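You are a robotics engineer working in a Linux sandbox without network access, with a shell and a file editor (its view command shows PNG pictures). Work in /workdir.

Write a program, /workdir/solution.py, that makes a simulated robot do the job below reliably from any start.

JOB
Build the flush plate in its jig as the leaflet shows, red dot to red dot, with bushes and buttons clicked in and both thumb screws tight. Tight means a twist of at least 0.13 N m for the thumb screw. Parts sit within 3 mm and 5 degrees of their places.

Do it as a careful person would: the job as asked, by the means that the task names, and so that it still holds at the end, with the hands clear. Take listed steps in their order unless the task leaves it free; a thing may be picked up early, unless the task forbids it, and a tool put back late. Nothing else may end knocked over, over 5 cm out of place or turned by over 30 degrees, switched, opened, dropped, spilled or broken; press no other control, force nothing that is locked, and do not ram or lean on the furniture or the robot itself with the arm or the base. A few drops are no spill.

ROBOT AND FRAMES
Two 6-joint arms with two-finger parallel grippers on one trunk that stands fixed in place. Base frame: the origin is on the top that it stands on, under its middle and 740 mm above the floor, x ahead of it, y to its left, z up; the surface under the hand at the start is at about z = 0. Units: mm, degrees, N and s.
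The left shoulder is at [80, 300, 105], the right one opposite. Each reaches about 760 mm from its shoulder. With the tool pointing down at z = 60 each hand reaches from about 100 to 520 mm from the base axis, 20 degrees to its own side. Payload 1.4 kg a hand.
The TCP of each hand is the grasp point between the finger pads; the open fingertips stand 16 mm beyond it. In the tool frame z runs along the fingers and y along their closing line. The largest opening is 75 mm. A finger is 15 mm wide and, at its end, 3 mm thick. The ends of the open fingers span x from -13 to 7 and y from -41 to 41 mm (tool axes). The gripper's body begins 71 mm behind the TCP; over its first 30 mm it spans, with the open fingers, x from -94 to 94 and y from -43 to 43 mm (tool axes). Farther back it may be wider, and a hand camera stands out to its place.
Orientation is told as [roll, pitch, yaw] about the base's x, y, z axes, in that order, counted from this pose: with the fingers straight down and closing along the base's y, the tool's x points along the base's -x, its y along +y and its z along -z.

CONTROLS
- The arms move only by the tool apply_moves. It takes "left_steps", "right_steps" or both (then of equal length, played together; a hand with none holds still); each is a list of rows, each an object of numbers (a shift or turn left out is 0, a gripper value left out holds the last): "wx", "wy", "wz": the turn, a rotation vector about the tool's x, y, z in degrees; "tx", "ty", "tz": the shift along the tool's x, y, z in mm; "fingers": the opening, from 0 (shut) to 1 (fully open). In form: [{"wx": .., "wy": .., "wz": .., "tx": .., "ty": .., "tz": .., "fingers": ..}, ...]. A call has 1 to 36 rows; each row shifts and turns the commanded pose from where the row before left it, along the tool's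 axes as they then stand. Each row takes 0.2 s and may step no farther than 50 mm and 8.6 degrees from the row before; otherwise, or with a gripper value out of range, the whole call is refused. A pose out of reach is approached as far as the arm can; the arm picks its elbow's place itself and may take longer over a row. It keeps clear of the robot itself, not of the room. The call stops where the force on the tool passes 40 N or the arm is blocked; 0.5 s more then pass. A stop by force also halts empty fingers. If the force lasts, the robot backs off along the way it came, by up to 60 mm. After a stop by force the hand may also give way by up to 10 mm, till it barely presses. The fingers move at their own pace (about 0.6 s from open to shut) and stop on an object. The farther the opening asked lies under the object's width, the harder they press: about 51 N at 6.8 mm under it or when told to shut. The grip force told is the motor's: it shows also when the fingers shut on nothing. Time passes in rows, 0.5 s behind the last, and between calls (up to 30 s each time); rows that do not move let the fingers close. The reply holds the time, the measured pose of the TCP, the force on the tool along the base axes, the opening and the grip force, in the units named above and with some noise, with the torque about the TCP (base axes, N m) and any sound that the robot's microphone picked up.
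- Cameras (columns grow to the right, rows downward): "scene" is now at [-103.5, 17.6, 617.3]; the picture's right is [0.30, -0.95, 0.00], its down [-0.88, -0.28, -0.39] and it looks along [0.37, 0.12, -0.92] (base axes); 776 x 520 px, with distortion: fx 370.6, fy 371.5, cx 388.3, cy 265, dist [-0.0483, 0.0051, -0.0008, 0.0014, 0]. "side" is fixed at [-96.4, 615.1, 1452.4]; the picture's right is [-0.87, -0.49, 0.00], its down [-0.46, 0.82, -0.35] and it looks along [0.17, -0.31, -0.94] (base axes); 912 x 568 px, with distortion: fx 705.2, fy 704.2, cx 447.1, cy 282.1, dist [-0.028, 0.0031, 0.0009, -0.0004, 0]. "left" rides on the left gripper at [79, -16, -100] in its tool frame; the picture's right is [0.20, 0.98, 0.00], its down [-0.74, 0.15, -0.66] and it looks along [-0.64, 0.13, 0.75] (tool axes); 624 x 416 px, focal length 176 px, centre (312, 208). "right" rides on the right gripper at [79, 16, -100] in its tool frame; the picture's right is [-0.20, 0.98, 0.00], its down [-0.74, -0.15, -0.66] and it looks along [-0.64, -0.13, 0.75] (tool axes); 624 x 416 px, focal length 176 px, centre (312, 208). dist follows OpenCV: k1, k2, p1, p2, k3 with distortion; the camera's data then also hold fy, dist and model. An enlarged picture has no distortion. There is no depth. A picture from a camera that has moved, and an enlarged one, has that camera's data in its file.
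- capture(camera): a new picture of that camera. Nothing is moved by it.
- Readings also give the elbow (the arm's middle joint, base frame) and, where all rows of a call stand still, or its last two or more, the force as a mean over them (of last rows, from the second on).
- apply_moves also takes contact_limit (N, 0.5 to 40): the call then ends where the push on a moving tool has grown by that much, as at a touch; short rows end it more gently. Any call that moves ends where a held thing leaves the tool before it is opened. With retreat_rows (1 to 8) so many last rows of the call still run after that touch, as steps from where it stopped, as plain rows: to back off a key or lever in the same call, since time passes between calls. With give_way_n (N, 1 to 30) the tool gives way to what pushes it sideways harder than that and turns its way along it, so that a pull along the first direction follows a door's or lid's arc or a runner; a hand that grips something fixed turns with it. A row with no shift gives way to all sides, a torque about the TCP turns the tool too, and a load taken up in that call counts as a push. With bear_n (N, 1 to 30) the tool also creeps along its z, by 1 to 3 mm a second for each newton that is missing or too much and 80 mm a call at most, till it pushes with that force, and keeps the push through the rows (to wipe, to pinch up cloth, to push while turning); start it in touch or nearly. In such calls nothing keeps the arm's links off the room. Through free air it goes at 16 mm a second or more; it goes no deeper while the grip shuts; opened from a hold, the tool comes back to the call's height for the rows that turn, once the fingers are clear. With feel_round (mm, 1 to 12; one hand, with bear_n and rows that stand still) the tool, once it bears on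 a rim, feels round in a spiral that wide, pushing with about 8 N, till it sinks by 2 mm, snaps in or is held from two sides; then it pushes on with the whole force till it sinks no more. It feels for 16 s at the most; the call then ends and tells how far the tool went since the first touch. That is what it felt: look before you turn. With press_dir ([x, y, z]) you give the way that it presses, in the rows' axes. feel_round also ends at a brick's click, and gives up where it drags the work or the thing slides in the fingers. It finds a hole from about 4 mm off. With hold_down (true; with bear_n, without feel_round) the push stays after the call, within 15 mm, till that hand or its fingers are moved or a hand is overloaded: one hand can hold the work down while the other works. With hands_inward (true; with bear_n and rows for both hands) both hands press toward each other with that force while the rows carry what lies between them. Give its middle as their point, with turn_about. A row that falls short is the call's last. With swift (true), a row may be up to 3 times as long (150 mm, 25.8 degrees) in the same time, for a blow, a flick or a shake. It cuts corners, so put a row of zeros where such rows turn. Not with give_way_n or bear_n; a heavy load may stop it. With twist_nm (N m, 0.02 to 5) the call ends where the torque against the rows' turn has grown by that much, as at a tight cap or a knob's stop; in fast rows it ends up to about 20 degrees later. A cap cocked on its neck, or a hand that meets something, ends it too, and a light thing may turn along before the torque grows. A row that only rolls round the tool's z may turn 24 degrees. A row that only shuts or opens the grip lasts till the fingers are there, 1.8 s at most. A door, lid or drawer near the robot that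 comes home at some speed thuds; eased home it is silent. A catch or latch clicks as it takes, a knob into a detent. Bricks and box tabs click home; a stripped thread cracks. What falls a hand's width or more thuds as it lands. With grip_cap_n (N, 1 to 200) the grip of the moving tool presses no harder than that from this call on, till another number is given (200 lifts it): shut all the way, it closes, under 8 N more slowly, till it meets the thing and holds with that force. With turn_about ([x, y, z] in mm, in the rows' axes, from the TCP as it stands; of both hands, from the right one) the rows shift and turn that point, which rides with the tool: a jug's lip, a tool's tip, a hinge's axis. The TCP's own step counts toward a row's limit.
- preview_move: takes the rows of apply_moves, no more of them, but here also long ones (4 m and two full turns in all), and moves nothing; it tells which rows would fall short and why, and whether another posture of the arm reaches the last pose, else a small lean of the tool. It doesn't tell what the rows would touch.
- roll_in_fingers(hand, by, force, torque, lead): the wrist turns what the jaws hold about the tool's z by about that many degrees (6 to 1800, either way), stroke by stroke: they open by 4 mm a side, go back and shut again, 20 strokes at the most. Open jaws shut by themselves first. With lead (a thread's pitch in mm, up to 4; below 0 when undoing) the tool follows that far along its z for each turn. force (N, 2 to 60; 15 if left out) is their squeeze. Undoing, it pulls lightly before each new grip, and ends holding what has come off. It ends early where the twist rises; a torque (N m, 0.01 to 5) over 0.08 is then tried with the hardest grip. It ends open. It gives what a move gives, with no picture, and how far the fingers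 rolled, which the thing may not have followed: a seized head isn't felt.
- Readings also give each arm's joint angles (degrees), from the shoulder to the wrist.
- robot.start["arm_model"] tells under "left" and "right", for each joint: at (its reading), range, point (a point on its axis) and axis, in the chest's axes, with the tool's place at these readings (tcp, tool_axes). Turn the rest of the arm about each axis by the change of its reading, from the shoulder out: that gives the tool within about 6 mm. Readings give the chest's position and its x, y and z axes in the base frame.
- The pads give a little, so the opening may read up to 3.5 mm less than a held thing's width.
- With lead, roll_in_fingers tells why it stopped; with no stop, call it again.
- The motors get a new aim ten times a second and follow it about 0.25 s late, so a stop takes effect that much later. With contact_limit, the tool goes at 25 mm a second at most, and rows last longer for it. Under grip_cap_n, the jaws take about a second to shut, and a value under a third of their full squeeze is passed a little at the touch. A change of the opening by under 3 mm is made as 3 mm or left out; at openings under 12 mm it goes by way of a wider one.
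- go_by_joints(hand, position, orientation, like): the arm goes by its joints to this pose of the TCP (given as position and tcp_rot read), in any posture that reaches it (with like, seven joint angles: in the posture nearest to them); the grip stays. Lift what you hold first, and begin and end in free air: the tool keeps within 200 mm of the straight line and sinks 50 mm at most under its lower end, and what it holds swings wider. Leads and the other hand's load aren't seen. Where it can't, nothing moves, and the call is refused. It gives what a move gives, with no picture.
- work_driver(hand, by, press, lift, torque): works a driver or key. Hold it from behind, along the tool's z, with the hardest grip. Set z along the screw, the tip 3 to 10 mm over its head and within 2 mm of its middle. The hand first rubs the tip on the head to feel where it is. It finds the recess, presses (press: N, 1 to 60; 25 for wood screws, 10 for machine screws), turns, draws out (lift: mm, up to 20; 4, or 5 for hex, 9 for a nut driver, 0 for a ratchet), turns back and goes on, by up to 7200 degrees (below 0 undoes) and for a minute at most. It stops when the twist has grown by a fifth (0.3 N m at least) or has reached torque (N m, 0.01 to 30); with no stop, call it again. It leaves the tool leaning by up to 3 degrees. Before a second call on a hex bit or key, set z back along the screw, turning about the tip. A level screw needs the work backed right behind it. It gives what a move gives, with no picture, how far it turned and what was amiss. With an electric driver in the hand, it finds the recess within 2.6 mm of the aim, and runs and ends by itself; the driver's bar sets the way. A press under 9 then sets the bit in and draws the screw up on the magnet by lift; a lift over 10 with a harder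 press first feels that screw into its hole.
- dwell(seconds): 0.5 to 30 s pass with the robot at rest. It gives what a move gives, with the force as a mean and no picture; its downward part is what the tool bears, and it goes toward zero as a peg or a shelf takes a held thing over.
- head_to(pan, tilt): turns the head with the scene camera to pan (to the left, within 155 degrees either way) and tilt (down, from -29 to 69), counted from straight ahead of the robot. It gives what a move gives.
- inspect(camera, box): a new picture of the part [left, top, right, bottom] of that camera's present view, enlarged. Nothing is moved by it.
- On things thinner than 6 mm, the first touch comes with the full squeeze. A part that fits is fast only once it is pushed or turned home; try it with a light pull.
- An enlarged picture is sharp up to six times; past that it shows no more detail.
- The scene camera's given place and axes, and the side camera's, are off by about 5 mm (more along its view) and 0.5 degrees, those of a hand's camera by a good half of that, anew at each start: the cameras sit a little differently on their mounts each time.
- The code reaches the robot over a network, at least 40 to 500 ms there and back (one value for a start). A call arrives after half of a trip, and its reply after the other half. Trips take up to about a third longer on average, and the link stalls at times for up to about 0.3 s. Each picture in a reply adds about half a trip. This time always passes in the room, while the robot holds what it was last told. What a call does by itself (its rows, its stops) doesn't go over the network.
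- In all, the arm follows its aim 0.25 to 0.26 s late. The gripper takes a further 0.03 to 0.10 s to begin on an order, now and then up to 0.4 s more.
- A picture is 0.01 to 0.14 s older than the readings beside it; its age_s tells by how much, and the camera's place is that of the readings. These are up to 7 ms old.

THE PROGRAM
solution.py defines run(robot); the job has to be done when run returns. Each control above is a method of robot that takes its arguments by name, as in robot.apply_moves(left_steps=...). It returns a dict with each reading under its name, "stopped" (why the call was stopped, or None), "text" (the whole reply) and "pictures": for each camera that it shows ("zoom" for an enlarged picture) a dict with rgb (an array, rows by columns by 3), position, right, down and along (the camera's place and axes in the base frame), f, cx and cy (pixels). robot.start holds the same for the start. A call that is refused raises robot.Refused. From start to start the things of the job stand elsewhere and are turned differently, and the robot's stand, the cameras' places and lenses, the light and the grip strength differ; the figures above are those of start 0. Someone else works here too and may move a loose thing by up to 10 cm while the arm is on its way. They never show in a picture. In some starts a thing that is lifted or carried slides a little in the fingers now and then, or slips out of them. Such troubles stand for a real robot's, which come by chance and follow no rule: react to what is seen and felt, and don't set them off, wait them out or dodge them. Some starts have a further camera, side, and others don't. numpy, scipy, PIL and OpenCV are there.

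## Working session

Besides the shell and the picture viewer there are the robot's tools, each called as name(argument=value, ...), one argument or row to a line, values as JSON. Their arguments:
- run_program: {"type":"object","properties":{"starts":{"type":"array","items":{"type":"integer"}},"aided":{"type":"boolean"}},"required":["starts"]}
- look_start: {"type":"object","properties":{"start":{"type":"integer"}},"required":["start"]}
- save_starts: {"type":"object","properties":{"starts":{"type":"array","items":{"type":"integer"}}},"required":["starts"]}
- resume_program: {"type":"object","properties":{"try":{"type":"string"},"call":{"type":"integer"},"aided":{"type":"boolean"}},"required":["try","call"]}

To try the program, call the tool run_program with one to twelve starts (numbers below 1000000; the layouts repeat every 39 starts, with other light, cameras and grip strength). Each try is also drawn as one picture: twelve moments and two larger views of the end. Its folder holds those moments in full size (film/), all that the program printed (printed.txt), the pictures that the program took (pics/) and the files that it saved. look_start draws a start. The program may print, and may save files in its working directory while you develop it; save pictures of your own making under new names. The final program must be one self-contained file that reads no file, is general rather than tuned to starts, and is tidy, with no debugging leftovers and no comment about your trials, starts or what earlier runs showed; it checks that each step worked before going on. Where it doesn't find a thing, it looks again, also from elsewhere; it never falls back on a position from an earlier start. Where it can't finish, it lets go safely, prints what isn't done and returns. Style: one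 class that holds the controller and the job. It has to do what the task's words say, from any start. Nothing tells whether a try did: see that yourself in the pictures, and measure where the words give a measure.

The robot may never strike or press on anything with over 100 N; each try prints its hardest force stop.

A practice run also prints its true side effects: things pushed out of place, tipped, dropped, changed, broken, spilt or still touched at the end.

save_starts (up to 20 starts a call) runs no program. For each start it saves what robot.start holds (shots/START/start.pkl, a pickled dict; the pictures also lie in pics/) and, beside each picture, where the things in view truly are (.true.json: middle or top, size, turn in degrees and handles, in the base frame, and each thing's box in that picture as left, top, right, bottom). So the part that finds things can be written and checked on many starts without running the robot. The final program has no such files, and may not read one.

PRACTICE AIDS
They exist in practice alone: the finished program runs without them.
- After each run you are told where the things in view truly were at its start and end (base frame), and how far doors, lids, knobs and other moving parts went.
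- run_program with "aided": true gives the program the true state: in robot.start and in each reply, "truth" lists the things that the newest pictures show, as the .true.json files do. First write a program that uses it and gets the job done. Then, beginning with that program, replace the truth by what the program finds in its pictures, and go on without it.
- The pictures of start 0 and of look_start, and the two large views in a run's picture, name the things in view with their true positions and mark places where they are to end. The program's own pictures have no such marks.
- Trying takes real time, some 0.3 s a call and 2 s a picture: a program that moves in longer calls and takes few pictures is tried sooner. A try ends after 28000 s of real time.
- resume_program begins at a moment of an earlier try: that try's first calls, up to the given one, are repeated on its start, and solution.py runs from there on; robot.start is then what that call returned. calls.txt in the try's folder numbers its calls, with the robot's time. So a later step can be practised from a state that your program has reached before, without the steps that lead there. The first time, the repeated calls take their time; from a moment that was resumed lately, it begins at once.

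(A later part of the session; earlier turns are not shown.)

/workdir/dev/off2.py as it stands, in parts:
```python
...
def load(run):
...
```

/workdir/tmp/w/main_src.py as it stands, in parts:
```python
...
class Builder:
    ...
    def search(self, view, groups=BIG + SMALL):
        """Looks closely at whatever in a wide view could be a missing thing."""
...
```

```bash
cd /workdir && cat src/d_vision.py; head -60 runs/044_start252/log.txt | cut -c1-200; ls runs/044_start252 | head -30
```

```text
# Pictures

# Typical logarithms of red over green and of blue over green.
COLOURS = dict(table=(-0.3, -0.13), grey=(-0.01, -0.03), wood=(0.17, -0.38), orange=(0.68, -0.78),
               red=(1.1, 0.0), blue=(-0.55, 0.45), green=(-0.72, -0.52))


def chroma_of(rgb):
    level = np.log(cv2.GaussianBlur(rgb.astype(np.float32), (0, 0), 0.8) + 8)
    return level[..., ::2] - level[..., 1:2]


def colour_cast(rgb):
    """How a camera tints its pictures, judged by the table."""
    off = (chroma_of(rgb) - COLOURS["table"]).reshape(-1, 2)
    cast = np.zeros(2)
    for _ in range(3):
        near = off[norm(off - cast, axis=1) < 0.13]
        cast = np.median(near, axis=0) if len(near) > 2000 else cast
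    return cast


def view_of(picture, camera, cast):
    """A picture with its lens, its given pose, its tones for edges and its colour classes."""
    u, _, vt = np.linalg.svd(np.c_[picture["right"], picture["down"], picture["along"]])
    rgb = picture["rgb"]
    mix = np.array([(0.3, 0.45, 0.25), (1.2, -1.2, 0), (0.5, 0.5, -1)], np.float32)
    hues = (np.array(list(COLOURS.values())) + cast).astype(np.float32)
    return SimpleNamespace(
        camera=camera, given=pose(picture["position"], u @ vt), size=np.array(rgb.shape[1::-1]),
        focus=np.array([picture["f"], picture.get("fy", picture["f"])]),
        centre=np.array([picture["cx"], picture["cy"]]) - 0.5, radial=picture.get("dist", (0, 0))[:2],
        tone=cv2.GaussianBlur(rgb.astype(np.float32), (0, 0), 0.6) @ mix.T,
        classes=(chroma_of(rgb) @ hues.T - (hues * hues).sum(1) / 2).argmax(2))


def coloured(view, colour):
    return view.classes == list(COLOURS).index(colour)


def project(view, points):
    """Pixel coordinates of points in the base frame."""
    local = (points - view.eye[:3, 3]) @ view.eye[:3, :3]
    ray = np.clip(local[..., :2] / np.maximum(local[..., 2:], 1e-3), -20, 20)
    square = np.minimum((ray * ray).sum(-1, keepdims=True), 4)
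    return view.centre + view.focus * ray * (1 + view.radial[0] * square + view.radial[1] * square ** 2)


def sample(image, pixels):
    pixels = pixels.astype(np.float32)
    return cv2.remap(np.asarray(image, np.float32), pixels[..., 0], pixels[..., 1], cv2.INTER_LINEAR)


def fill(image, points, value, margin=0):
    """Paints the convex hull of points (in pixels), widened by the margin."""
    outline = cv2.convexHull(np.round(points * 16).astype(np.int32))
    cv2.fillConvexPoly(image, outline, value, cv2.LINE_8, 4)
    if margin:
        cv2.polylines(image, [outline], True, value, round(2 * margin), cv2.LINE_8, 4)


def paint(mask, view, solid, margin):
    """Marks the pixels that show a solid, of which a part may lie behind the camera."""
    depth = (solid - view.eye[:3, 3]) @ view.eye[:3, Z] - 15
    front, behind = solid[depth > 0], solid[depth <= 0]
    share = depth[depth > 0, None] / (depth[depth > 0, None] - depth[depth <= 0])
    cut = front[:, None] + share[..., None] * (behind - front[:, None])
    if len(front):
        fill(mask, project(view, np.vstack([front, *cut])), 1, margin)


def level_grid(xs, ys, z):
    return np.stack(np.broadcast_arrays(xs[None], ys[:, None], z), -1).astype(float)


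def visible_edges(view, model, T, blockers):
    edges = model.edges
    eye = (inv(T) @ view.eye)[:3, 3]
    one, other = (((eye - edges[:, :3]) * edges[:, n:n + 3]).sum(1) > 0 for n in (6, 9))
    pixels = project(view, carry(T, edges[:, :3]))
    inside = ((pixels > 5) & (pixels < view.size - 6)).all(1)
    edges = edges[((one != other) | (one & (edges[:, 12] > 0))) & inside]
    edges = edges[~hidden(edges[:, :3], eye, model.hulls)]
    return edges[~hidden(carry(T, edges[:, :3]), view.eye[:3, 3], blockers)]


def edge_slopes(view, edges, T):
    """Each edge's pixel, its normal there, and how far a twist of the model moves it."""
    points = carry(T, edges[:, :3])
    pixels = project(view, points)
    along = project(view, points + 0.1 * edges[:, 3:6] @ T[:3, :3].T) - pixels
    across = along[:, ::-1] * (1, -1) / (norm(along, axis=1)[:, None] + 1e-9)
    slope = 100 * ((project(view, points + 0.01 * T[:3, :3].T[:, None]) - pixels) * across).sum(2).T
    return pixels, across, np.c_[slope, np.radians(np.cross(edges[:, :3], slope))]


def edge_peaks(view, pixels, across, span):
    """The strength (0 to 1) and exact offset of the picture's edges along each normal."""
    line = pixels[:, None] + np.arange(-span - 2, span + 3)[:, None] * across[:, None]
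    line = np.clip(line, 1.5, view.size - 2.5)
    strips = [sample(view.tone, line + n * across[:, None, ::-1] * (1, -1)) for n in (-1.5, 0, 1.5)]
    tone = sum(strips) / 3
    aslant = norm(strips[2] - strips[0], axis=2)[:, 1:-1] / 3
    step = np.maximum(norm(tone[:, 2:] - tone[:, :-2], axis=2) / 2 - 0.7 * aslant, 0)
    before, here, after = step[:, :-2], step[:, 1:-1], step[:, 2:]
    peak = (here > before) & (here >= after)
    offset = np.where(peak, (before - after) / np.minimum(2 * (before + after) - 4 * here, -1e-9), 0)
    contrast = (here / (tone[:, 2:-2, 0] + 12)) ** 2
    return peak * contrast / (contrast + 0.025 ** 2), np.arange(-span, span + 1) + offset


def search_edges(view, edges, T, basis, reach):
    """Tries random twists, ever finer, for the one that puts most edges on the picture's."""
    random = np.random.default_rng(0)
    edges = edges[random.permutation(len(edges))[:400]]
    pixels, across, slopes = edge_slopes(view, edges, T)
    slopes = slopes @ basis.T
    bounds = np.eye(6) + (basis / reach) @ (basis / reach).T
    scatter = cholesky(inv(bounds))
    spread = np.sqrt(((slopes @ scatter) ** 2).sum(1).mean())
    span, blur = int(np.clip(3.5 * spread, 6, 110)), max(1.0, spread / 4)
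    strength = edge_peaks(view, pixels, across, span)[0]
    weight = edges[:, 13] / edges[:, 13].sum()
    tries = np.vstack([np.zeros(6), random.normal(size=(1500, 6)) @ scatter.T])
    while True:
        soft = np.minimum(gaussian_filter1d(strength, blur, mode="constant") * blur * 2.5, 1)
        at = np.clip(np.rint(tries @ slopes.T).astype(int) + span, 0, 2 * span)
        score = soft[np.arange(len(edges)), at] @ weight - 0.004 * (tries @ bounds * tries).sum(1)
        best = tries[np.argsort(-score)[:12]]
        if blur <= 1:
            return best[0]
        scatter = cholesky(inv(slopes.T @ slopes * 6 / len(slopes) / blur ** 2 + 4 * bounds))
        tries = np.vstack([best, np.repeat(best, 50, 0) + random.normal(size=(600, 6)) @ scatter.T])
        blur = max(1.0, blur * 0.75)


def fit_edges(view, model, start, doubt, blockers, reach):
    """Fits a model to a picture, from a pose whose twist has the covariance doubt.

    The twist found (x) and its covariance are in units of the rows of basis;
    support is the share of the visible edges that the picture bears out.
    """
    basis = cholesky(doubt).T
    fit = SimpleNamespace(T=start, basis=basis, x=np.zeros(6), covariance=np.eye(6), support=0.0, seen=0.0)
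    edges = visible_edges(view, model, start, blockers)
    if len(edges) < 12:
        return fit
    swivel = min(np.degrees(reach / model.radius), 12)
    x = search_edges(view, edges, start, basis, np.repeat([reach, swivel], 3))
    edges = visible_edges(view, model, start @ from_twist(x @ basis), blockers)
    if len(edges) < 12:
        return fit
    for width in (3.0, 2.0, 1.4, 1.0):
        pixels, across, slopes = edge_slopes(view, edges, start @ from_twist(x @ basis))
        slopes = slopes @ basis.T
        strength, offsets = edge_peaks(view, pixels, across, 7)
        change = np.zeros(6)
        for _ in range(4):
            likely = strength * np.exp(-0.5 * ((offsets - (slopes @ change)[:, None]) / width) ** 2)
            miss = offsets[np.arange(len(edges)), likely.argmax(1)]
            weight = likely.max(1) * edges[:, 13]
            gain = slopes.T * weight * min(1, 60 / len(edges)) / (0.6 * width) ** 2
            information = gain @ slopes + np.eye(6)
            change = np.linalg.solve(information, gain @ miss - x)
        x = x + change
    fit.T, fit.x, fit.covariance = start @ from_twist(x @ basis), x, inv(information)
    fit.support = weight.sum() / edges[:, 13].sum()
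    fit.seen = edges[:, 13].sum() / max(visible_edges(view, model, fit.T, ())[:, 13].sum(), 1)
    return fit


def match_outline(view, evidence, kind, rests, around):
    """Slides the model's outline over the evidence (+1 for, -1 against), seen from above.

    Each rest is a pose at the origin; the best few are given, shifted to where
    they fit, with their scores (1 at most).
    """
    model = kind.model
    cell = max(0.7, model.radius / 36)
    half, slide = int(1.7 * model.radius / cell) + 6, int((0.8 * model.radius + 8) / cell) + 1
    steps = np.arange(-half - slide, half + slide + 1) * cell
    patch = sample(evidence, project(view, level_grid(around[0] + steps, around[1] + steps, around[2])))
    ray = view.eye[:3, 3] - around
    rim = cv2.getStructuringElement(cv2.MORPH_ELLIPSE, (9, 9))
    found = []

    def shadow(corners):
        return (corners[:, :2] - np.outer(corners[:, Z] - around[Z], ray[:2] / ray[Z])) / cell + half

    for rest in rests:
        inside = np.zeros((2 * half + 1,) * 2, np.uint8)
        for solid in model.solids:
            fill(inside, shadow(carry(rest, solid)), 1)
        outside = cv2.dilate(inside, rim) - inside
        if kind.mirror is not None and rest[Z, Z] < 0.5 and rest[:3, Z] @ ray > 0:
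            fill(inside, shadow(carry(rest, kind.mirror)), 0)
        template = (inside / inside.sum() - outside / outside.sum()) / 2
        _, score, _, at = cv2.minMaxLoc(cv2.matchTemplate(patch, template.astype(np.float32), cv2.TM_CCORR))
        found.append((score, shift(*(around[:2] + (np.array(at) - slide) * cell)) @ rest))
    found.sort(key=lambda entry: -entry[0])
    attitudes = {round(T[Z, Z]): (score, T) for score, T in found[:2:-1]}
    return [(score, T) for score, T in found[:3] + list(attitudes.values()) if score > max(0.2, found[0][0] - 0.15)]


[   0    0.0] STEP survey 
[   2    1.7] recognise 2 [300. 270.] jig -> jig [292.9 281.3  -0. ] tilt 0.0 yaw -89.9 jig:0.76(0.71,1) jig:0.73(0.64,1) rack:0.46(0.50,1)
[   3    1.7] see s jig  OK sup 0.89 seen 0.74 chi 0.5 d [ 0.3  0.6  4.  -0.1  0.1  0.1] [295.1 279.5   0. ] tilt 0.0 yaw -89.8
[   3    1.7] recognise 2 [270. -75.] jig -> rack [265.5 -39.2   0.1] tilt 0.0 yaw -89.9 rack:0.91(0.87,1) rack:0.85(0.76,1) rack:0.84(0.87,1)
[   4    1.7] see s rack  OK sup 0.97 seen 1.00 chi 1.1 d [ 1.8 -0.4  1.7  0.  -0.1  0. ] [265.5 -39.4   0.1] tilt 0.1 yaw -89.9
[   4    1.7] recognise 2 [105. 575.] frame -> frame [104.1 581.4  -0. ] tilt 0.1 yaw -103.6 frame:0.85(0.86,1) frame:0.79(0.78,1) large button:0.56(0.44,1)
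[   5    1.7] see s frame  OK sup 0.87 seen 1.00 chi 0.3 d [-0.8 -0.9 -0.3  0.   0.1  0.2] [103.  582.3  -0.1] tilt 0.0 yaw -103.4
[   5    1.7] recognise 2 [635. 260.] frame -> small button [635.8 261.   -0.2] tilt 0.8 yaw 98.4 small button:0.66(0.67,1) large button:0.63(0.50,1) small button:0.63(0.65,1)
[   6    1.7] see s small button  OK sup 0.55 seen 1.00 chi 3.7 d [  7.1  -1.6 -14.3  -0.2  -0.5  -6.4] [620.3 262.4  -0.2] tilt 1.3 yaw 91.9
[   6    1.7] recognise 2 [ 450. -185.] frame -> small button [ 443.9 -181.1   -0.2] tilt 0.2 yaw 13.0 small button:0.81(0.82,1) small button:0.79(0.81,1) small button:0.78(0.72,1)
[   6    1.7] recognise 2 [475. 260.] frame -> None  small button:0.65(0.63,1) small button:0.64(0.59,1) large button:0.63(0.56,1)
[   6    1.7] recognise 2 [305. 645.] frame -> None  large button:0.66(0.56,1) large button:0.65(0.53,1) large button:0.64(0.51,1)
[   6    1.7] recognise 2 [420. 445.] frame -> None  small button:0.56(0.35,1) small button:0.56(0.34,1) large button:0.55(0.28,1)
[   8   12.0] see s jig  OK sup 0.85 seen 0.67 chi 0.1 d [ 0.4 -0.2  0.1  0.   0.   0. ] [295.4 280.4  -0. ] tilt 0.1 yaw -89.9
[   8   12.0] see s rack  OK sup 0.96 seen 0.96 chi 1.5 d [ 0.2 -0.1  1.2  0.  -0.1 -0. ] [265.7 -40.    0.2] tilt 0.1 yaw -89.9
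[   8   12.0] recognise 8 [ 450. -185.] frame -> small button [ 445.3 -181.7   -0.2] tilt 0.3 yaw 13.4 small button:0.82(0.80,1) small button:0.82(0.79,1) small button:0.78(0.72,1)
[   8   12.0] recognise 8 [305. 645.] frame -> None  large button:0.54(0.56,1) large button:0.53(0.47,1) large button:0.51(0.51,1)
[   8   12.0] recognise 8 [360. 680.] frame -> None  large button:0.55(0.58,1) large button:0.52(0.53,1) large button:0.52(0.46,1)
[   8   12.0] recognise 8 [475. 255.] frame -> None  small button:0.62(0.61,1) large button:0.61(0.57,1) small button:0.60(0.56,1)
[  10   18.0] see s jig  OK sup 0.82 seen 1.00 chi 4.3 d [ 1.7 -0.5 -1.6 -0.  -0.1  0. ] [294.4 280.2  -0.1] tilt 0.1 yaw -89.8
[  10   18.0] see s rack  OK sup 0.96 seen 0.97 chi 0.2 d [ 0.  -0.1 -0.3  0.  -0.   0. ] [265.  -39.9   0.1] tilt 0.1 yaw -89.9
[  10   18.0] recognise 10 [ 450. -185.] frame -> small button [ 443.2 -180.3   -0.2] tilt 0.2 yaw 13.5 small button:0.80(0.82,1) small button:0.79(0.80,1) small button:0.76(0.72,1)
[  10   18.0] recognise 10 [475. 265.] frame -> None  large button:0.65(0.58,1) small button:0.64(0.68,1) small button:0.63(0.62,1)
[  11   18.0]   apply l 11   -> [218.9 578.7 214. ] F [3.4 4.1 3.2] w 75.0 0.2  
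[  12   23.4]   apply r 6   -> [ 380.8 -300.9  212.9] F [ 0.5  1.2 -0.9] w 75.0 0.1  
[  14   27.5] see s jig  OK sup 0.82 seen 1.00 chi 0.5 d [-0.3  0.3 -0.3  0.  -0.  -0. ] [294.5 280.3  -0.1] tilt 0.1 yaw -89.8
[  14   27.5] see s rack  OK sup 0.95 seen 0.98 chi 0.4 d [-0.3 -0.2  0.2  0.  -0.  -0. ] [265.  -39.9   0.2] tilt 0.1 yaw -89.9
[  14   27.5] recognise 14 [485. 275.] frame -> large button [481.6 276.6  -0.2] tilt 0.2 yaw 48.9 large button:0.80(0.84,1) large button:0.74(0.73,1) large button:0.73(0.71,1)
[  15   27.5] see s large button  OK sup 0.82 seen 1.00 chi 1.2 d [ 4.9 -0.9 -3.4 -0.3  0.2  0.6] [482.4 278.2  -0.2] tilt 0.3 yaw 49.6
[  15   27.5] recognise 14 [ 450. -185.] frame -> small button [ 443.  -180.6   -0.2] tilt 0.2 yaw 12.9 small button:0.83(0.82,1) small button:0.80(0.81,1) small button:0.79(0.72,1)
[  15   27.5] recognise 14 [405. 455.] frame -> plate [386.5 562.6  -0. ] tilt 0.0 yaw 120.4 plate:0.71(0.59,1) plate:0.68(0.52,1) plate:0.66(0.50,1)
[  16   27.5] see s plate  OK sup 0.84 seen 0.69 chi 0.7 d [ 1.2 -0.5  0.3 -0.  -0.1 -0.1] [386.4 563.8   0. ] tilt 0.1 yaw 120.3
[  18   33.2] see s jig  OK sup 0.84 seen 0.95 chi 0.0 d [ 0.1  0.  -0.   0.   0.   0. ] [294.5 280.2  -0.2] tilt 0.1 yaw -89.8
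[  18   33.2] see s rack  OK sup 0.96 seen 0.96 chi 1.2 d [ 0.3  0.1  0.8  0.  -0.1  0. ] [265.  -40.    0.2] tilt 0.1 yaw -89.9
[  20   36.2] see s jig  OK sup 0.82 seen 1.00 chi 1.4 d [ 0.5 -0.2 -0.8  0.  -0.  -0. ] [294.4 280.2  -0.2] tilt 0.1 yaw -89.8
[  20   36.2] see s rack  OK sup 0.96 seen 0.97 chi 0.1 d [ 0.  -0.1 -0.2  0.  -0.  -0. ] [265.  -39.9   0.2] tilt 0.1 yaw -89.9
[  22   38.7] see s jig  OK sup 0.81 seen 1.00 chi 0.5 d [-0.4  0.2 -0.3  0.  -0.  -0. ] [294.5 280.3  -0.2] tilt 0.1 yaw -89.8
[  22   38.7] see s rack  OK sup 0.95 seen 0.98 chi 0.4 d [-0.2 -0.3  0.1  0.  -0.   0. ] [264.9 -39.9   0.2] tilt 0.1 yaw -89.9
[  23   38.7] recognise 23 [382.  58.] rocker -> rocker [391.1  60.9   4.4] tilt 1.0 yaw 22.1 rocker:0.82(0.83,1) rocker:0.77(0.72,1) rocker:0.68(0.69,1)
[  23   38.7] see s rocker  OK sup 0.81 seen 1.00 chi 0.5 d [ 4.8 -1.2 -6.2 -0.2  0.2 -0. ] [391.1  60.9   4.4] tilt 1.3 yaw 22.0
[  24   38.7] recognise 24 [ 88. 134.] rocker -> rocker [ 91.2 141.2   4.4] tilt 1.0 yaw 68.6 rocker:0.78(0.82,1) rocker:0.70(0.69,1) rocker:0.68(0.70,1)
[  24   38.7] see s rocker  OK sup 0.74 seen 1.00 chi 0.3 d [ 1.4 -0.7 -4.5 -0.2 -0.2  0. ] [ 91.2 141.2   4.4] tilt 1.3 yaw 68.6
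[  25   38.7] recognise 25 [172.  92.] blue rod -> blue rod [172.7  93.1   7. ] tilt 80.8 yaw 124.4 blue rod:0.84(0.82,0) blue rod:0.84(0.81,0)
[  25   38.7] see s blue rod  OK sup 0.86 seen 1.00 chi 0.0 d [ 1.2 -0.6 -0.3  0.   0.1  0.1] [172.7  93.1   7. ] tilt 80.9 yaw 124.4
[  26   38.7] recognise 26 [ 434. -250.] green rod -> green rod [ 435.2 -249.7    7. ] tilt 80.0 yaw -153.8 green rod:0.80(0.84,0) green rod:0.77(0.80,0)
[  26   38.7] see s green rod  OK sup 0.74 seen 1.00 chi 1.4 d [ 6.1  4.9 -5.  -0.7  1.1  0.4] [ 435.1 -249.7    7. ] tilt 81.1 yaw -153.1
[  27   38.7] recognise 27 [364. -10.] bush -> bush [359.4  -9.4   8. ] tilt 0.5 yaw 6.9 bush:0.92(0.94,1) bush:0.82(0.95,0) bush:0.82(0.92,-1)
[  27   38.7] see s bush  OK sup 0.90 seen 1.00 chi 0.1 d [ 0.7 -0.1 -0.8 -0.4 -0.3 -1.3] [359.4  -9.4   8. ] tilt 0.4 yaw 5.5
[  28   38.7] recognise 28 [482.  82.] bush -> bush [475.7  80.4   8. ] tilt 0.1 yaw -5.4 bush:0.93(0.93,1) bush:0.79(0.93,0) bush:0.78(0.89,0)
[  28   38.7] see s bush  OK sup 0.92 seen 1.00 chi 0.0 d [ 1.   0.2 -1.1 -0.1 -0.  -0.7] [475.8  80.4   8. ] tilt 0.2 yaw -6.1
[  29   38.7] recognise 29 [ 400. -114.] bush -> screw [ 398.3 -109.4   11.1] tilt 91.6 yaw -106.6 screw:0.75(0.75,0) screw:0.73(0.71,0) screw:0.70(0.64,0)
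[  29   38.7] see s screw  OK sup 0.76 seen 1.00 chi 0.1 d [ 1.2  1.  -0.  -0.1  0.   0.3] [ 398.3 -109.4   11.1] tilt 91.6 yaw -106.6
[  30   38.7] recognise 30 [390. 112.] bush -> screw [387.2 106.4  11.1] tilt 88.9 yaw 100.5 screw:0.77(0.76,0) screw:0.74(0.70,0) screw:0.69(0.66,0)
[  30   38.7] see s screw  OK sup 0.77 seen 0.98 chi 0.0 d [ 0.1 -0.1  0.  -0.  -0.2  0.1] [387.2 106.4  11.1] tilt 88.7 yaw 100.6
[  32   48.6] see s jig  OK sup 0.84 seen 0.95 chi 0.1 d [ 0.1 -0.  -0.1 -0.   0.   0. ] [294.5 280.3  -0.2] tilt 0.1 yaw -89.8
[  32   48.6] see s rack  OK sup 0.96 seen 0.96 chi 0.9 d [ 0.3  0.1  0.5  0.  -0.   0. ] [264.9 -39.9   0.2] tilt 0.1 yaw -89.9
[  34   51.6] see s jig  OK sup 0.81 seen 1.00 chi 0.9 d [ 0.4 -0.1 -0.6  0.  -0.   0. ] [294.5 280.3  -0.3] tilt 0.1 yaw -89.8
[  34   51.6] see s rack  OK sup 0.96 seen 0.97 chi 0.1 d [ 0.  -0.  -0.2  0.  -0.  -0. ] [264.9 -39.9   0.3] tilt 0.1 yaw -89.9
[  34   51.6] DONE survey lost []
[  34   51.6] DUMP c34.pkl
c131.pkl
c174.pkl
c226.pkl
c250.pkl
c274.pkl
c300.pkl
c326.pkl
c34.pkl
c353.pkl
c379.pkl
c392.pkl
c416.pkl
c462.pkl
c491.pkl
c573.pkl
c65.pkl
c657.pkl
c670.pkl
c736.pkl
c98.pkl
calls.txt
crash.pkl
film
film.png
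log.txt
main_src.py
o
pics
printed.txt
rec.pkl
```

```bash
cd /workdir && cat > tmp/w/bm.py <<'E'
import glob,re,json,numpy as np
NAMES={'back frame':'frame','face plate':'plate'}
rows=[]
for f in sorted(glob.glob('/workdir/runs/0[34]*_start*/log.txt')):
    s=int(f.split('start')[1].split('/')[0]); L=s%39
    try: tr=json.load(open(glob.glob(f'/workdir/shots/{L}/**/*scene*.true.json',recursive=True)[0]))
    except Exception as e: print(e); continue
    things={}
    for g in glob.glob(f'/workdir/shots/{L}/**/*.true.json',recursive=True):
        t=json.load(open(g)); t=t if isinstance(t,list) else t['things']
        for u in t: things[u['name']]=np.array(u['centre'])
    for line in open(f):
        if 'DONE survey' in line: break
        m=re.search(r'recognise \d+ \[.*?\] frame -> ((?:small|large) button|frame|plate) \[\s*(\S+)\s+(\S+)\s+\S+\s*\].*?yaw \S+ (.*)',line)
        if m:
            name=m[1]; p=np.array([float(m[2]),float(m[3])]); mer=max(float(x) for n,x in re.findall(r'([a-z ]+):(\S+?)\(',m[4]) if n.strip()==name) if name in m[4] else -1
            c=[v for k,v in things.items() if name.split()[0] in k and name.split()[-1] in k]
            d=min([np.linalg.norm(v[:2]-p) for v in c]) if c else -1
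            rows.append((name,mer,d,s,p))
for name in('small button','large button','frame','plate'):
    ok=np.array([r[1] for r in rows if r[0]==name and 0<=r[2]<25]); print(name,len(ok),np.percentile(ok,[0,2,5,10,50]).round(2))
    print('  bad',[(r[1],round(r[2]),r[3],r[4].round().tolist()) for r in rows if r[0]==name and not 0<=r[2]<25][:20])
E
python3 tmp/w/bm.py
```

```text
small button 68 [0.68 0.7  0.74 0.78 0.82]
  bad [(0.67, 852, 87, [154.0, 530.0]), (0.67, 753, 1, [360.0, 666.0]), (0.66, 482, 252, [636.0, 261.0])]
large button 74 [0.67 0.68 0.73 0.75 0.8 ]
  bad [(0.67, 198, 109, [598.0, 209.0]), (0.7, 158, 115, [550.0, 201.0]), (0.67, 139, 193, [530.0, 206.0]), (0.66, 431, 195, [263.0, 421.0]), (0.68, 433, 195, [264.0, 423.0]), (0.72, 192, 202, [559.0, 230.0]), (0.77, 208, 202, [577.0, 229.0]), (0.68, 457, 205, [231.0, 569.0]), (0.69, 921, 251, [180.0, 480.0])]
frame 63 [0.66 0.66 0.67 0.68 0.77]
  bad []
plate 65 [0.67 0.68 0.68 0.68 0.78]
  bad []
```

```bash
cd /workdir && for s in 109 115 193 195 202 205 251 87; do f=$(ls -d runs/0[34]*_start$s | tail -1); echo "== $f"; sed '/DONE survey/q' $f/log.txt | grep -E "(-> (large|small) button|see . (large|small) button)" | cut -c1-170 | head -7; done
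```

```text
== runs/039_start109
[   5    1.6] recognise 2 [600. 235.] frame -> large button [598.3 209.4  -0.2] tilt 0.2 yaw 86.6 large button:0.67(0.68,1) small button:0.64(0.63,1) large button:0.63(0.
[   6    1.6] see s large button  OK sup 0.55 seen 1.00 chi 50.9 d [ 2.3 -4.3 -4.5  2.6  0.2 -0.2] [607.5 212.5  -0.5] tilt 2.3 yaw 86.4
[   6    1.6] recognise 2 [430. 110.] frame -> large button [426.2 117.8  -0.2] tilt 0.4 yaw 82.3 large button:0.78(0.85,1) large button:0.74(0.77,1) large button:0.72(0.
[   8   10.6] recognise 8 [430. 120.] frame -> large button [424.4 118.2  -0.2] tilt 0.5 yaw 82.5 large button:0.81(0.84,1) large button:0.76(0.75,1) large button:0.75(0.
[  11   17.8] recognise 11 [430. 125.] frame -> large button [422.6 117.   -0.2] tilt 0.4 yaw 82.0 large button:0.74(0.81,1) large button:0.72(0.77,1) large button:0.70(0
[  15   28.4] recognise 15 [430. 125.] frame -> large button [423.5 119.1  -0.2] tilt 0.4 yaw 82.2 large button:0.78(0.85,1) large button:0.74(0.77,1) large button:0.72(0
[  29   41.6] recognise 29 [430. 120.] frame -> large button [423.4 117.9  -0.2] tilt 0.4 yaw 82.7 large button:0.81(0.83,1) large button:0.78(0.77,1) large button:0.76(0
== runs/039_start115
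[   4    1.8] recognise 2 [415. 270.] frame -> large button [409.8 271.7  -0.2] tilt 0.1 yaw 73.5 large button:0.76(0.79,1) large button:0.75(0.77,1) small button:0.63(0.
[   5    1.8] see s large button  OK sup 0.78 seen 1.00 chi 9.5 d [ 3.4 -3.3 -3.2 -0.  -0.3  0.1] [416.4 274.2  -0.4] tilt 0.5 yaw 73.5
[   5    1.8] recognise 2 [330.  45.] frame -> small button [327.2  46.8  -0.2] tilt 0.4 yaw 88.5 small button:0.85(0.83,1) small button:0.83(0.79,1) small button:0.80(0.
[   6    1.8] see s small button  OK sup 0.87 seen 1.00 chi 5.1 d [ 0.2 -1.4 -0.7  0.9 -0.7  0.6] [329.5  46.6  -0.3] tilt 0.8 yaw 89.1
[   8    8.8] recognise 8 [550. 215.] frame -> large button [549.7 200.7  -0.3] tilt 0.6 yaw 89.5 large button:0.70(0.71,1) small button:0.66(0.67,1) large button:0.66(0.
== runs/042_start193
[   4    1.9] recognise 2 [545. 225.] frame -> large button [530.5 205.7  -0.2] tilt 0.5 yaw 87.3 large button:0.67(0.72,1) small button:0.63(0.65,1) large button:0.62(0.
[   5    1.9] see s large button  OK sup 0.46 seen 1.00 chi 0.4 d [-1.2  1.4 -4.9  0.1 -0.1  0.1] [524.5 202.9  -0.2] tilt 0.6 yaw 87.4
[   5    1.9] recognise 2 [415. 285.] frame -> large button [404.9 274.5  -0.2] tilt 0.1 yaw 73.5 large button:0.77(0.79,1) large button:0.77(0.79,1) large button:0.71(0.
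[   5    1.9] recognise 2 [325.  50.] frame -> small button [318.7  48.5  -0.2] tilt 0.3 yaw 88.5 small button:0.81(0.79,1) small button:0.81(0.79,1) small button:0.77(0.
[   6    1.9] see s small button  OK sup 0.86 seen 1.00 chi 5.1 d [ 0.9 -3.5 -3.7  0.9 -0.7  0.6] [320.8  48.7  -0.2] tilt 0.8 yaw 89.1
[   8   15.8] recognise 8 [415. 280.] frame -> large button [407.1 274.8  -0.2] tilt 0.1 yaw 73.9 large button:0.78(0.81,1) large button:0.77(0.80,1) large button:0.70(0.
== runs/043_start195
[   4    1.7] recognise 2 [475.  40.] frame -> large button [470.6  41.9  -0.2] tilt 0.3 yaw 87.5 large button:0.85(0.82,1) large button:0.84(0.80,1) large button:0.79(0.
[   5    1.7] see s large button  OK sup 0.83 seen 1.00 chi 0.8 d [ 0.1 -0.8  0.6  0.3 -0.2  0.2] [472.4  41.8  -0.2] tilt 0.2 yaw 87.7
[   5    1.7] recognise 2 [460. -75.] frame -> small button [455.9 -74.3  -0.2] tilt 0.5 yaw 94.2 small button:0.82(0.80,1) small button:0.82(0.80,1) small button:0.79(0.
[   6    1.7] see s small button  OK sup 0.79 seen 1.00 chi 1.7 d [ 0.8 -0.7  0.2  0.4 -0.5  0.5] [457.1 -73.7  -0.2] tilt 0.2 yaw 94.7
[  17   31.7] recognise 17 [290. 430.] frame -> large button [263.3 420.9  -0.2] tilt 0.4 yaw 32.2 large button:0.66(0.60,1) small button:0.65(0.56,1) large button:0.62(0
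[  37   64.5] recognise 37 [285. 435.] frame -> large button [263.5 423.1  -0.2] tilt 0.5 yaw 28.8 large button:0.68(0.63,1) large button:0.65(0.58,1) small button:0.64(0
== runs/043_start202
[   3    1.9] recognise 2 [570. 240.] frame -> large button [558.8 230.4  -0.2] tilt 0.4 yaw 93.9 large button:0.72(0.74,1) large button:0.70(0.70,1) small button:0.64(0.
[   4    1.9] see s large button  NO sup 0.35 seen 1.00 chi 1.0 d [ 1.7 -1.2 -3.5  0.4 -0.2  2.4] [558.8 230.4  -0.2] tilt 0.4 yaw 93.9
[   4    1.9] recognise 2 [405. 355.] frame -> large button [397.4 347.5  -0.2] tilt 0.1 yaw 79.4 large button:0.77(0.81,1) large button:0.74(0.76,1) large button:0.73(0.
[   5    1.9] see s large button  OK sup 0.76 seen 1.00 chi 2.1 d [ 5.1 -4.3 -5.5 -0.2 -0.5  0.5] [396.8 346.6  -0.2] tilt 0.4 yaw 80.0
[   5    1.9] recognise 2 [400.  55.] frame -> small button [391.9  54.4  -0.2] tilt 0.1 yaw 130.1 small button:0.82(0.84,1) small button:0.79(0.78,1) small button:0.79(0
[   6    1.9] see s small button  OK sup 0.77 seen 1.00 chi 1.6 d [-2.1 -4.1 -4.6  0.   0.6 -0.2] [392.3  55.9  -0.2] tilt 0.5 yaw 129.9
[   8   17.3] recognise 8 [580. 225.] frame -> large button [577.  229.   -0.2] tilt 0.5 yaw 94.5 large button:0.77(0.72,1) large button:0.75(0.67,1) small button:0.68(0.
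== runs/043_start205
[   4    1.7] recognise 2 [485. 195.] frame -> large button [487.5 190.9  -0.2] tilt 0.1 yaw 173.1 large button:0.78(0.78,1) large button:0.74(0.70,1) small button:0.70(0
[   5    1.7] see s large button  OK sup 0.83 seen 1.00 chi 2.1 d [-5.1 -2.2 -4.3 -0.5  0.2 -0.1] [488.5 190.7  -0.2] tilt 0.5 yaw 173.0
[   5    1.7] recognise 2 [ 355. -245.] frame -> small button [ 349.9 -240.4   -0.2] tilt 0.3 yaw 156.5 small button:0.86(0.83,1) small button:0.82(0.75,1) small button:0
[   6    1.7] see s small button  OK sup 0.83 seen 1.00 chi 0.8 d [-3.  -0.2 -2.7  0.4 -0.2  0. ] [ 351.2 -240.3   -0.2] tilt 0.4 yaw 156.5
[   6    1.7] recognise 2 [240. 585.] frame -> large button [231.4 569.4  -0.2] tilt 0.1 yaw 42.6 large button:0.68(0.57,1) large button:0.63(0.50,1) large button:0.61(0.
== runs/044_start251
[   4    1.3] recognise 2 [ 410. -420.] frame -> large button [ 407.1 -415.6   -0.2] tilt 0.4 yaw 158.6 large button:0.68(0.61,1) large button:0.66(0.58,1) small button:0
[   5    1.3] see s large button  OK sup 0.83 seen 0.97 chi 0.1 d [-2.5 -1.  -2.1  0.   0.1  0.5] [ 408.1 -414.2   -0.2] tilt 0.4 yaw 159.0
[   5    1.3] recognise 2 [ 365. -245.] frame -> small button [ 358.5 -243.6   -0.2] tilt 0.2 yaw 6.1 small button:0.85(0.81,1) small button:0.85(0.81,1) small button:0.8
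[   6    1.3] see s small button  OK sup 0.81 seen 1.00 chi 1.5 d [ 3.6 -1.9 -4.7 -0.5 -0.1  0.1] [ 358.7 -242.9   -0.2] tilt 0.6 yaw 6.2
[   8    8.3] recognise 8 [185. 510.] frame -> large button [180.2 479.7  -0.2] tilt 0.1 yaw 83.8 large button:0.69(0.49,1) small button:0.61(0.54,1) small button:0.61(0.
== runs/039_start87
[   6   10.1] recognise 6 [385. -25.] frame -> large button [377.6 -25.6  -0.2] tilt 0.3 yaw 54.0 large button:0.75(0.83,1) large button:0.75(0.82,1) large button:0.69(0.
[   7   10.1] see s large button  OK sup 0.75 seen 1.00 chi 8.9 d [ 1.5 -1.3 -2.6  0.7 -0.1  0. ] [379.6 -25.   -0.4] tilt 0.5 yaw 54.0
[   9   18.4] recognise 9 [ 425. -290.] frame -> small button [ 417.5 -285.2   -0.2] tilt 0.4 yaw 75.5 small button:0.83(0.79,1) small button:0.81(0.75,1) small button:0.
[  10   18.4] see s small button  OK sup 0.79 seen 1.00 chi 1.6 d [ 0.8 -0.7  0.1  0.5 -0.3  0.6] [ 418.4 -284.6   -0.2] tilt 0.2 yaw 76.1
[  49   90.2] recognise 48 [165. 545.] frame -> small button [154.2 530.3  -0.3] tilt 0.4 yaw 88.4 small button:0.67(0.51,1) small button:0.67(0.55,1) large button:0.65(0
```

```bash
cd /workdir && cat > tmp/w/bs.py <<'E'
import glob,re,json,numpy as np,collections
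D=collections.defaultdict(list)
for f in sorted(glob.glob('/workdir/runs/0[34]*_start*/log.txt')):
    for line in open(f):
        m=re.search(r'see (\w) ((?:small|large) button) (held)? (OK|NO) sup (\S+) seen (\S+).*\] \[\s*(\S+)\s+(\S+)\s+(\S+)\s*\] tilt',line)
        if m:
            k=(m[1]=='s','held' if m[3] else 'built' if float(m[9])>20 else 'loose')
            D[k].append((float(m[5]),m[4],f.split('/')[3],line[:12]))
for k,v in D.items():
    a=np.array([x[0] for x in v]); print(k,len(a),np.percentile(a,[0,1,2,5,10,50]).round(2)); print('   ',sorted(v)[:12])
E
python3 tmp/w/bs.py
```

```text
(False, 'loose') 237 [0.04 0.2  0.65 0.72 0.77 0.85]
    [(0.04, 'NO', '043_start217', '[ 856 1242.0'), (0.05, 'NO', '044_start254', '[ 747 1095.1'), (0.1, 'NO', '042_start193', '[ 741 1330.3'), (0.37, 'NO', '044_start248', '[ 752 1162.0'), (0.62, 'OK', '037_start0', '[ 832 1466.9'), (0.66, 'OK', '042_start165', '[ 545  946.7'), (0.68, 'OK', '040_start120', '[ 675  730.2'), (0.68, 'OK', '040_start120', '[ 766  838.3'), (0.68, 'OK', '040_start143', '[1503 2111.0'), (0.7, 'OK', '038_start5', '[ 778 1299.6'), (0.7, 'OK', '043_start197', '[ 330  468.0'), (0.71, 'OK', '044_start251', '[ 275  336.7')]
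(False, 'held') 266 [0.53 0.57 0.6  0.63 0.66 0.78]
    [(0.53, 'OK', '044_start252', '[ 703 1217.5'), (0.53, 'OK', '044_start261', '[ 818 1416.4'), (0.56, 'OK', '037_start0', '[ 887 1525.0'), (0.57, 'OK', '044_start259', '[ 853 1594.8'), (0.59, 'OK', '042_start192', '[ 725 1144.8'), (0.6, 'OK', '040_start143', '[1543 2170.8'), (0.6, 'OK', '044_start261', '[ 843 1449.0'), (0.61, 'OK', '043_start202', '[ 781 1450.0'), (0.61, 'OK', '044_start261', '[ 841 1445.9'), (0.62, 'OK', '042_start165', '[ 992 1814.7'), (0.62, 'OK', '042_start175', '[ 810 1327.2'), (0.62, 'OK', '042_start193', '[ 792 1403.0')]
(False, 'built') 236 [0.36 0.55 0.57 0.59 0.63 0.73]
    [(0.36, 'OK', '042_start172', '[ 876 1504.0'), (0.52, 'OK', '044_start261', '[ 868 1476.0'), (0.54, 'OK', '044_start261', '[ 851 1458.2'), (0.56, 'OK', '042_start175', '[ 818 1334.3'), (0.57, 'OK', '043_start231', '[ 793 1251.6'), (0.57, 'OK', '044_start259', '[ 881 1628.7'), (0.57, 'OK', '044_start261', '[ 854 1461.4'), (0.58, 'OK', '043_start202', '[ 823 1502.2'), (0.58, 'OK', '044_start259', '[ 894 1643.8'), (0.59, 'OK', '042_start175', '[ 850 1370.7'), (0.59, 'OK', '042_start192', '[ 760 1185.4'), (0.59, 'OK', '043_start202', '[ 794 1469.7')]
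(True, 'loose') 133 [0.35 0.49 0.55 0.67 0.72 0.79]
    [(0.35, 'NO', '043_start202', '[   4    1.9'), (0.46, 'OK', '042_start193', '[   5    1.9'), (0.55, 'OK', '039_start109', '[   6    1.6'), (0.55, 'OK', '044_start252', '[   6    1.7'), (0.58, 'OK', '038_start3', '[   8   10.1'), (0.66, 'OK', '039_start86', '[   7    9.6'), (0.66, 'OK', '040_start141', '[   6    1.5'), (0.67, 'OK', '038_start4', '[   7    9.5'), (0.68, 'OK', '039_start102', '[   6    1.5'), (0.7, 'OK', '038_start5', '[   5    1.8'), (0.7, 'OK', '038_start5', '[   6    1.8'), (0.71, 'OK', '044_start248', '[   6    1.6')]
```

```bash
cd /workdir && grep -n -E "^\[ 8(7[0-9]|8[0-3])" runs/042_start172/log.txt | cut -c1-190 | head -30; grep -E "SETBACK" runs/044_start{246,259,261,243,234}/log.txt | cut -c1-170
```

```text
1306:[ 870 1494.0]   apply l 4   -> [293.2 217.4  75. ] F [-0.1 -0.1 12.6] w 57.8 36.4  
1307:[ 871 1495.5]   apply l 19   -> [293.  216.3  72.1] F [-2.2  1.1 10.6] w 57.8 36.0  
1308:[ 871 1500.0] SINK small button True from [-1.  -0.4 10.4] to [-2.8 -2.4  4. ] early 1.0
1309:[ 872 1500.0]   apply l 1   -> [292.9 216.   72.3] F [-4.1  1.   8.8] w 57.8 35.8  
1310:[ 873 1500.9]   apply l 1  f=68 -> [293.3 216.   73.2] F [ 0.3 -0.5  0. ] w 67.8 0.0  
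1311:[ 874 1502.3]   apply l 5   -> [292.5 217.4 106.7] F [-0.8  0.2 -2.3] w 67.8 0.1  
1312:[ 875 1504.0] see l jig  OK sup 0.96 seen 0.41 chi 0.1 d [-0.2 -0.1 -0.   0.   0.  -0.1] [294.  280.    0.1] tilt 0.1 yaw -89.8
1313:[ 875 1504.0] see l rack  OK sup 0.88 seen 0.75 chi 0.5 d [ 0.   0.4 -0.3 -0.   0.1  0.1] [279.2 -43.2  -0. ] tilt 0.1 yaw -90.0
1314:[ 875 1504.0] see l frame  NO sup 0.00 seen 0.00 chi 0.0 d [0. 0. 0. 0. 0. 0.] [294.1 279.7  17.8] tilt 0.1 yaw -89.9
1315:[ 875 1504.0] see l plate  OK sup 0.94 seen 0.43 chi 0.6 d [ 0.1  0.2 -0.1 -0.1 -0.  -0.1] [294.3 279.3  33.8] tilt 0.1 yaw -89.4
1316:[ 876 1504.0] see l small button  OK sup 0.36 seen 0.80 chi 6.7 d [ 2.5 -1.5 -0.4  4.1 -4.7 -0.7] [293.6 217.9  41.3] tilt 6.2 yaw -90.3
1317:[ 876 1504.0] DONE fit small button False [ 1.4 -1.3  0.5] tilt 6.2 yaw -0.9
1318:[ 876 1504.0] DUMP c876.pkl
1319:[ 876 1504.0] STEP click large button
1320:[ 876 1504.0] SETBACK click in a large button : no finger reaches the large button
1321:[ 877 1504.0]   apply l 1   -> [292.6 217.5 106.7] F [-0.4 -0.3 -0.2] w 67.8 0.1  
1322:[ 878 1505.8]   apply l 1   -> [291.9 218.3 125.3] F [-0.8 -1.3 -1.6] w 67.8 0.1  
1323:[ 879 1506.6]   apply l 1  f=75 -> [292.6 218.3 126.6] F [ 0.3  0.3 -1.2] w 74.8 0.0  
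1324:[ 880 1507.7] see l jig  OK sup 0.97 seen 0.41 chi 0.1 d [-0.3  0.4  0.1  0.1  0.  -0. ] [294.  280.    0.1] tilt 0.1 yaw -89.8
1325:[ 880 1507.7] see l rack  OK sup 0.89 seen 0.86 chi 0.3 d [ 0.1  0.3  0.1 -0.  -0.   0.1] [279.4 -43.3  -0. ] tilt 0.1 yaw -90.0
1326:[ 880 1507.7] see l frame  NO sup 0.00 seen 0.00 chi 0.0 d [0. 0. 0. 0. 0. 0.] [294.1 279.7  17.8] tilt 0.1 yaw -89.9
1327:[ 880 1507.7] see l plate  OK sup 0.92 seen 0.48 chi 0.4 d [ 0.   0.1 -0.1 -0.1 -0.  -0. ] [294.3 279.2  33.8] tilt 0.1 yaw -89.4
1328:[ 880 1507.7] STEP click large button
1329:[ 880 1507.7] SETBACK click in a large button : no finger reaches the large button
1330:[ 881 1507.7]   apply l 1   -> [292.6 218.3 126.6] F [ 0.   0.2 -1.7] w 74.8 0.1  
1331:[ 882 1509.1]   apply l 1   -> [294.4 218.6 147.3] F [-3.8 -0.3 -2.5] w 74.8 0.0  
1332:[ 883 1510.0]   apply l 1  f=75 -> [294.7 218.4 148.2] F [-1.8 -0.2 -1.5] w 74.8 0.0  
runs/044_start246/log.txt:[ 405  491.7] SETBACK put in a bush : no bush is found
runs/044_start259/log.txt:[ 387  582.0] SETBACK put in a spring : no grasp takes the spring to its place
runs/044_start259/log.txt:[ 394  604.0] SETBACK put in a spring : no grasp takes the spring to its place
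runs/044_start261/log.txt:[ 412  579.9] SETBACK put in a spring : no grasp takes the spring to its place
runs/044_start261/log.txt:[ 418  602.5] SETBACK put in a spring : no grasp takes the spring to its place
runs/044_start243/log.txt:[ 183  243.4] SETBACK put in a bush : the left arm falls short
runs/044_start243/log.txt:[ 212  297.1] SETBACK put in a bush : the left arm falls short
runs/044_start243/log.txt:[ 237  323.3] SETBACK put in a bush : something holds the left hand back
runs/044_start243/log.txt:[ 267  373.8] SETBACK put in a bush : something holds the left hand back
runs/044_start243/log.txt:[ 340  474.4] SETBACK put in a blue rod : the fingers have not got hold of the blue rod
runs/044_start243/log.txt:[ 501  695.0] SETBACK put in a rocker : the rocker cannot be put in as it is held
runs/044_start234/log.txt:[ 350  405.2] SETBACK put in a rocker : something holds the right hand back
```

```bash
cd /workdir && tail -5 runs/042_start172/log.txt | cut -c1-200; diff <(sed -n '/def click/,/def stroke_for/p' runs/042_start172/main_src.py) <(sed -n '/def click/,/def stroke_for/p' src/g_job.py); cat tmp/w/r1.py
```

```text
    if N['setbacks']>N.get('most',6): raise KeyError('too many setbacks')
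                                      ^^^^^^^^^^^^^^^^^^^^^^^^^^^^^^^^^^^
KeyError: 'too many setbacks'

[ 900 1525.4] DUMP crash.pkl
4c4
<         tips = np.array([shift(z=top) @ about(Z, heading) @ DOWN @ about(Y, tilt)
---
>         tips = np.array([step.place @ shift(z=top) @ about(Z, heading) @ DOWN @ about(Y, tilt)
7,9c7,10
<         self.map_heights()
<         costs = np.array([self.rate(hand, shift(z=2) @ thing.T @ tips, opening, 10, 1)
<                           + self.effort(hand, thing.T @ tips) + self.strain(hand, thing.T @ tips) for hand in HANDS])
---
>         self.map_heights(thing)
>         poses = step.base.T @ tips
>         costs = np.array([self.rate(hand, shift(z=2) @ poses, opening, 10, 1)
>                           + self.effort(hand, poses) + self.strain(hand, poses) for hand in HANDS])
14c15
<         self.hover(hand, thing.T @ tip, 40, FULL_OPENING)
---
>         self.hover(hand, step.base.T @ tip, 40, FULL_OPENING)
19,20c20,21
<                 self.approach(hand, thing.T @ tip, 6, 1.5, opening)
<                 self.follow(hand, self.stair(hand, thing.T @ tip, 6, -2), pace=0.2)
---
>                 self.approach(hand, step.base.T @ tip, 6, 1.5, opening)
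>                 self.follow(hand, self.stair(hand, step.base.T @ tip, 6, -2), pace=0.2)
import sys; sys.path.insert(0,'/workdir/dev')
from replay import *
import hooks
def t(run,dump_,cases):
    P=pictures(run)
    for n,hint,names in cases:
        b=blank(); restore(b,f'/workdir/runs/{run}/{dump_}'); 
        for th in b.things:
            if th.name in names and not th.built and th.base is None: th.T=None
        v=view_at(b,P,n); N['merits']=[]
        r=Builder.recognise.__wrapped__(b,v,np.r_[hint,8.],names)
        print(run,n,r[0],short(r[1]) if r[0] else '',' '.join(f'{n}:{m:.2f}({a:.2f},{z:.1f})' for m,n,a,z in sorted(N['merits'])[::-1][:4]))
G=('green rod',); S=('bush','screw','spring')
if __name__=='__main__':
    t('043_start195','c217.pkl',[(25,(226,-132),G)])
    t('043_start195','crash.pkl',[(232,(236,-130),G),(237,(236,-132),G),(257,(228,-126),G),(325,(236,-132),G),(338,(236,-132),G),(405,(231,-110),G)])
    t('043_start197','c610.pkl',[(27,(332,-554),S),(630,(154,-608),S),(660,(148,-602),S)])
    t('042_start165',f"c{min(dumps('042_start165'))}.pkl",[(24,(252,-236),('blue rod',)),(35,(254,-240),('blue rod',))])
    t('042_start185',f"c{min(dumps('042_start185'))}.pkl",[(27,(250,48),G)])
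```

```bash
cd /workdir && grep -E "^\[ (3[6-9][0-9]|40[0-5])" runs/044_start259/log.txt | grep -v -E "apply|see . (jig|rack|frame)" | cut -c1-200 | head -40; sed '/DONE survey/q' runs/044_start259/log.txt | grep -E "spring" | cut -c1-200 | head
```

```text
[ 363  545.3] see r spring  OK sup 0.65 seen 1.00 chi 0.3 d [ 0.3  0.  -0.1  0.5  0.4 -0. ] [ 286.3 -566.9   30.2] tilt 0.5 yaw -85.3
[ 367  553.2] see r spring  OK sup 0.65 seen 0.87 chi 4.3 d [ 0.6 -0.1 -1.1 -0.5 -0.6  0.1] [ 286.3 -566.9   30.2] tilt 0.3 yaw -85.3
[ 372  561.6] see r spring held OK sup 0.58 seen 0.66 chi 11.0 d [-2.7  3.5 -4.   0.4 -0.2  0.1] [ 286.8 -565.1   58.5] tilt 0.5 yaw -85.5
[ 375  565.8] see r spring held OK sup 0.65 seen 0.67 chi 5.4 d [-0.1 -0.1  0.2 -0.9  0.7 -0.2] [ 315.3 -205.8   58.1] tilt 0.6 yaw -75.6
[ 375  565.8] TRUTH spring r est-true [0.5 0.  0.3] deep -0.1 side 0.6 tilt 0  0.6 
[ 377  569.1] SLID spring 0.63 chi 1 -> 0.73
[ 377  569.1] see r spring held OK sup 0.73 seen 0.76 chi 0.7 d [-0.3  0.2 -0.4  2.2  1.2 -0.2] [ 313.9 -207.7   41.6] tilt 2.5 yaw -74.9
[ 377  569.1] TRUTH spring r est-true [-0.6 -0.2 -0.2] deep -0.1 side 0.6 tilt 1  2.5 
[ 382  577.6] SINK spring True from [ 0.1 -0.6 17.5] to [0.5 0.3 1.1] early 0.0
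[ 387  582.0] see r spring  OK sup 0.71 seen 1.00 chi 0.1 d [-0.5  0.1  0.4  0.2  0.1  0.1] [ 314.  -205.5   21.2] tilt 0.3 yaw -90.0
[ 387  582.0] DONE fit spring True [-0.4  0.1  0.2] tilt 0.2 yaw 0.1
[ 387  582.0] DUMP c387.pkl
[ 387  582.0] STEP fit spring
[ 387  582.0] SETBACK put in a spring : no grasp takes the spring to its place
[ 392  604.0] recognise 392 [250. -50.] bush -> None  spring:0.37(0.23,0) screw:0.28(0.34,1) spring:0.28(0.23,0)
[ 393  604.0] recognise 393 [226. 130.] bush -> None  spring:0.42(0.39,0) spring:0.37(0.42,0) spring:0.35(0.43,0)
[ 394  604.0] recognise 394 [376. -52.] bush -> None  spring:0.33(0.21,0) spring:0.33(0.22,0) spring:0.29(0.22,0)
[ 394  604.0] STEP fit spring
[ 394  604.0] SETBACK put in a spring : no grasp takes the spring to its place
[ 399  630.2] recognise 399 [222. 170.] bush -> None  spring:0.44(0.42,0) spring:0.42(0.45,0) spring:0.37(0.45,0)
[ 400  630.2] recognise 400 [376. -52.] bush -> None  spring:0.32(0.22,0) spring:0.25(0.22,0) screw:0.13(0.21,1)
[ 401  630.2] recognise 401 [246. -50.] bush -> None  spring:0.42(0.22,0) spring:0.42(0.22,0) spring:0.36(0.25,0)
[ 401  630.2] STEP fit spring
[  27   32.6] recognise 27 [ 318. -568.] bush -> None  spring:0.61(0.62,0) spring:0.59(0.73,1) spring:0.58(0.61,0)
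[  28   32.6] recognise 28 [ 316. -526.] bush -> spring [ 299.5 -504.8    6.4] tilt 91.0 yaw -51.5 spring:0.68(0.66,0) spring:0.65(0.66,0) spring:0.52(0.73,1)
[  28   32.6] see s spring  OK sup 0.64 seen 1.00 chi 4.9 d [-15.8   0.2 -16.9  -0.5   2.   -0.2] [ 299.4 -504.5    6.4] tilt 93.0 yaw -51.0
[  30   32.6] recognise 30 [ 312. -482.] bush -> spring [ 295.8 -472.2    0. ] tilt 1.4 yaw -19.7 spring:0.73(0.77,1) spring:0.69(0.74,0) spring:0.67(0.74,0)
[  30   32.6] see s spring  NO sup 0.25 seen 1.00 chi 2.7 d [ 14.2   3.4 -12.7  -1.   -1.1 -13.6] [ 295.8 -472.2    0. ] tilt 1.4 yaw -19.7
[  31   32.6] recognise 31 [ 466. -500.] bush -> None  spring:0.53(0.33,0) spring:0.45(0.33,0) spring:0.42(0.26,0)
[  32   32.6] recognise 32 [ 384. -378.] bush -> None  spring:0.32(0.22,0) spring:0.25(0.22,0) spring:0.00(0.22,0)
[  37   52.5] recognise 37 [ 314. -478.] bush -> spring [ 296.  -460.8    6.3] tilt 90.0 yaw -45.3 spring:0.67(0.68,0) spring:0.66(0.68,0) spring:0.51(0.68,0)
[  37   52.5] see s spring  OK sup 0.72 seen 0.99 chi 4.4 d [-19.4   0.1 -18.   -0.3   0.5   0. ] [ 296.1 -460.6    6.4] tilt 90.5 yaw -45.0
[  38   52.5] recognise 38 [ 468. -498.] bush -> None  spring:0.51(0.32,0) spring:0.47(0.25,0) spring:0.46(0.32,0)
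```

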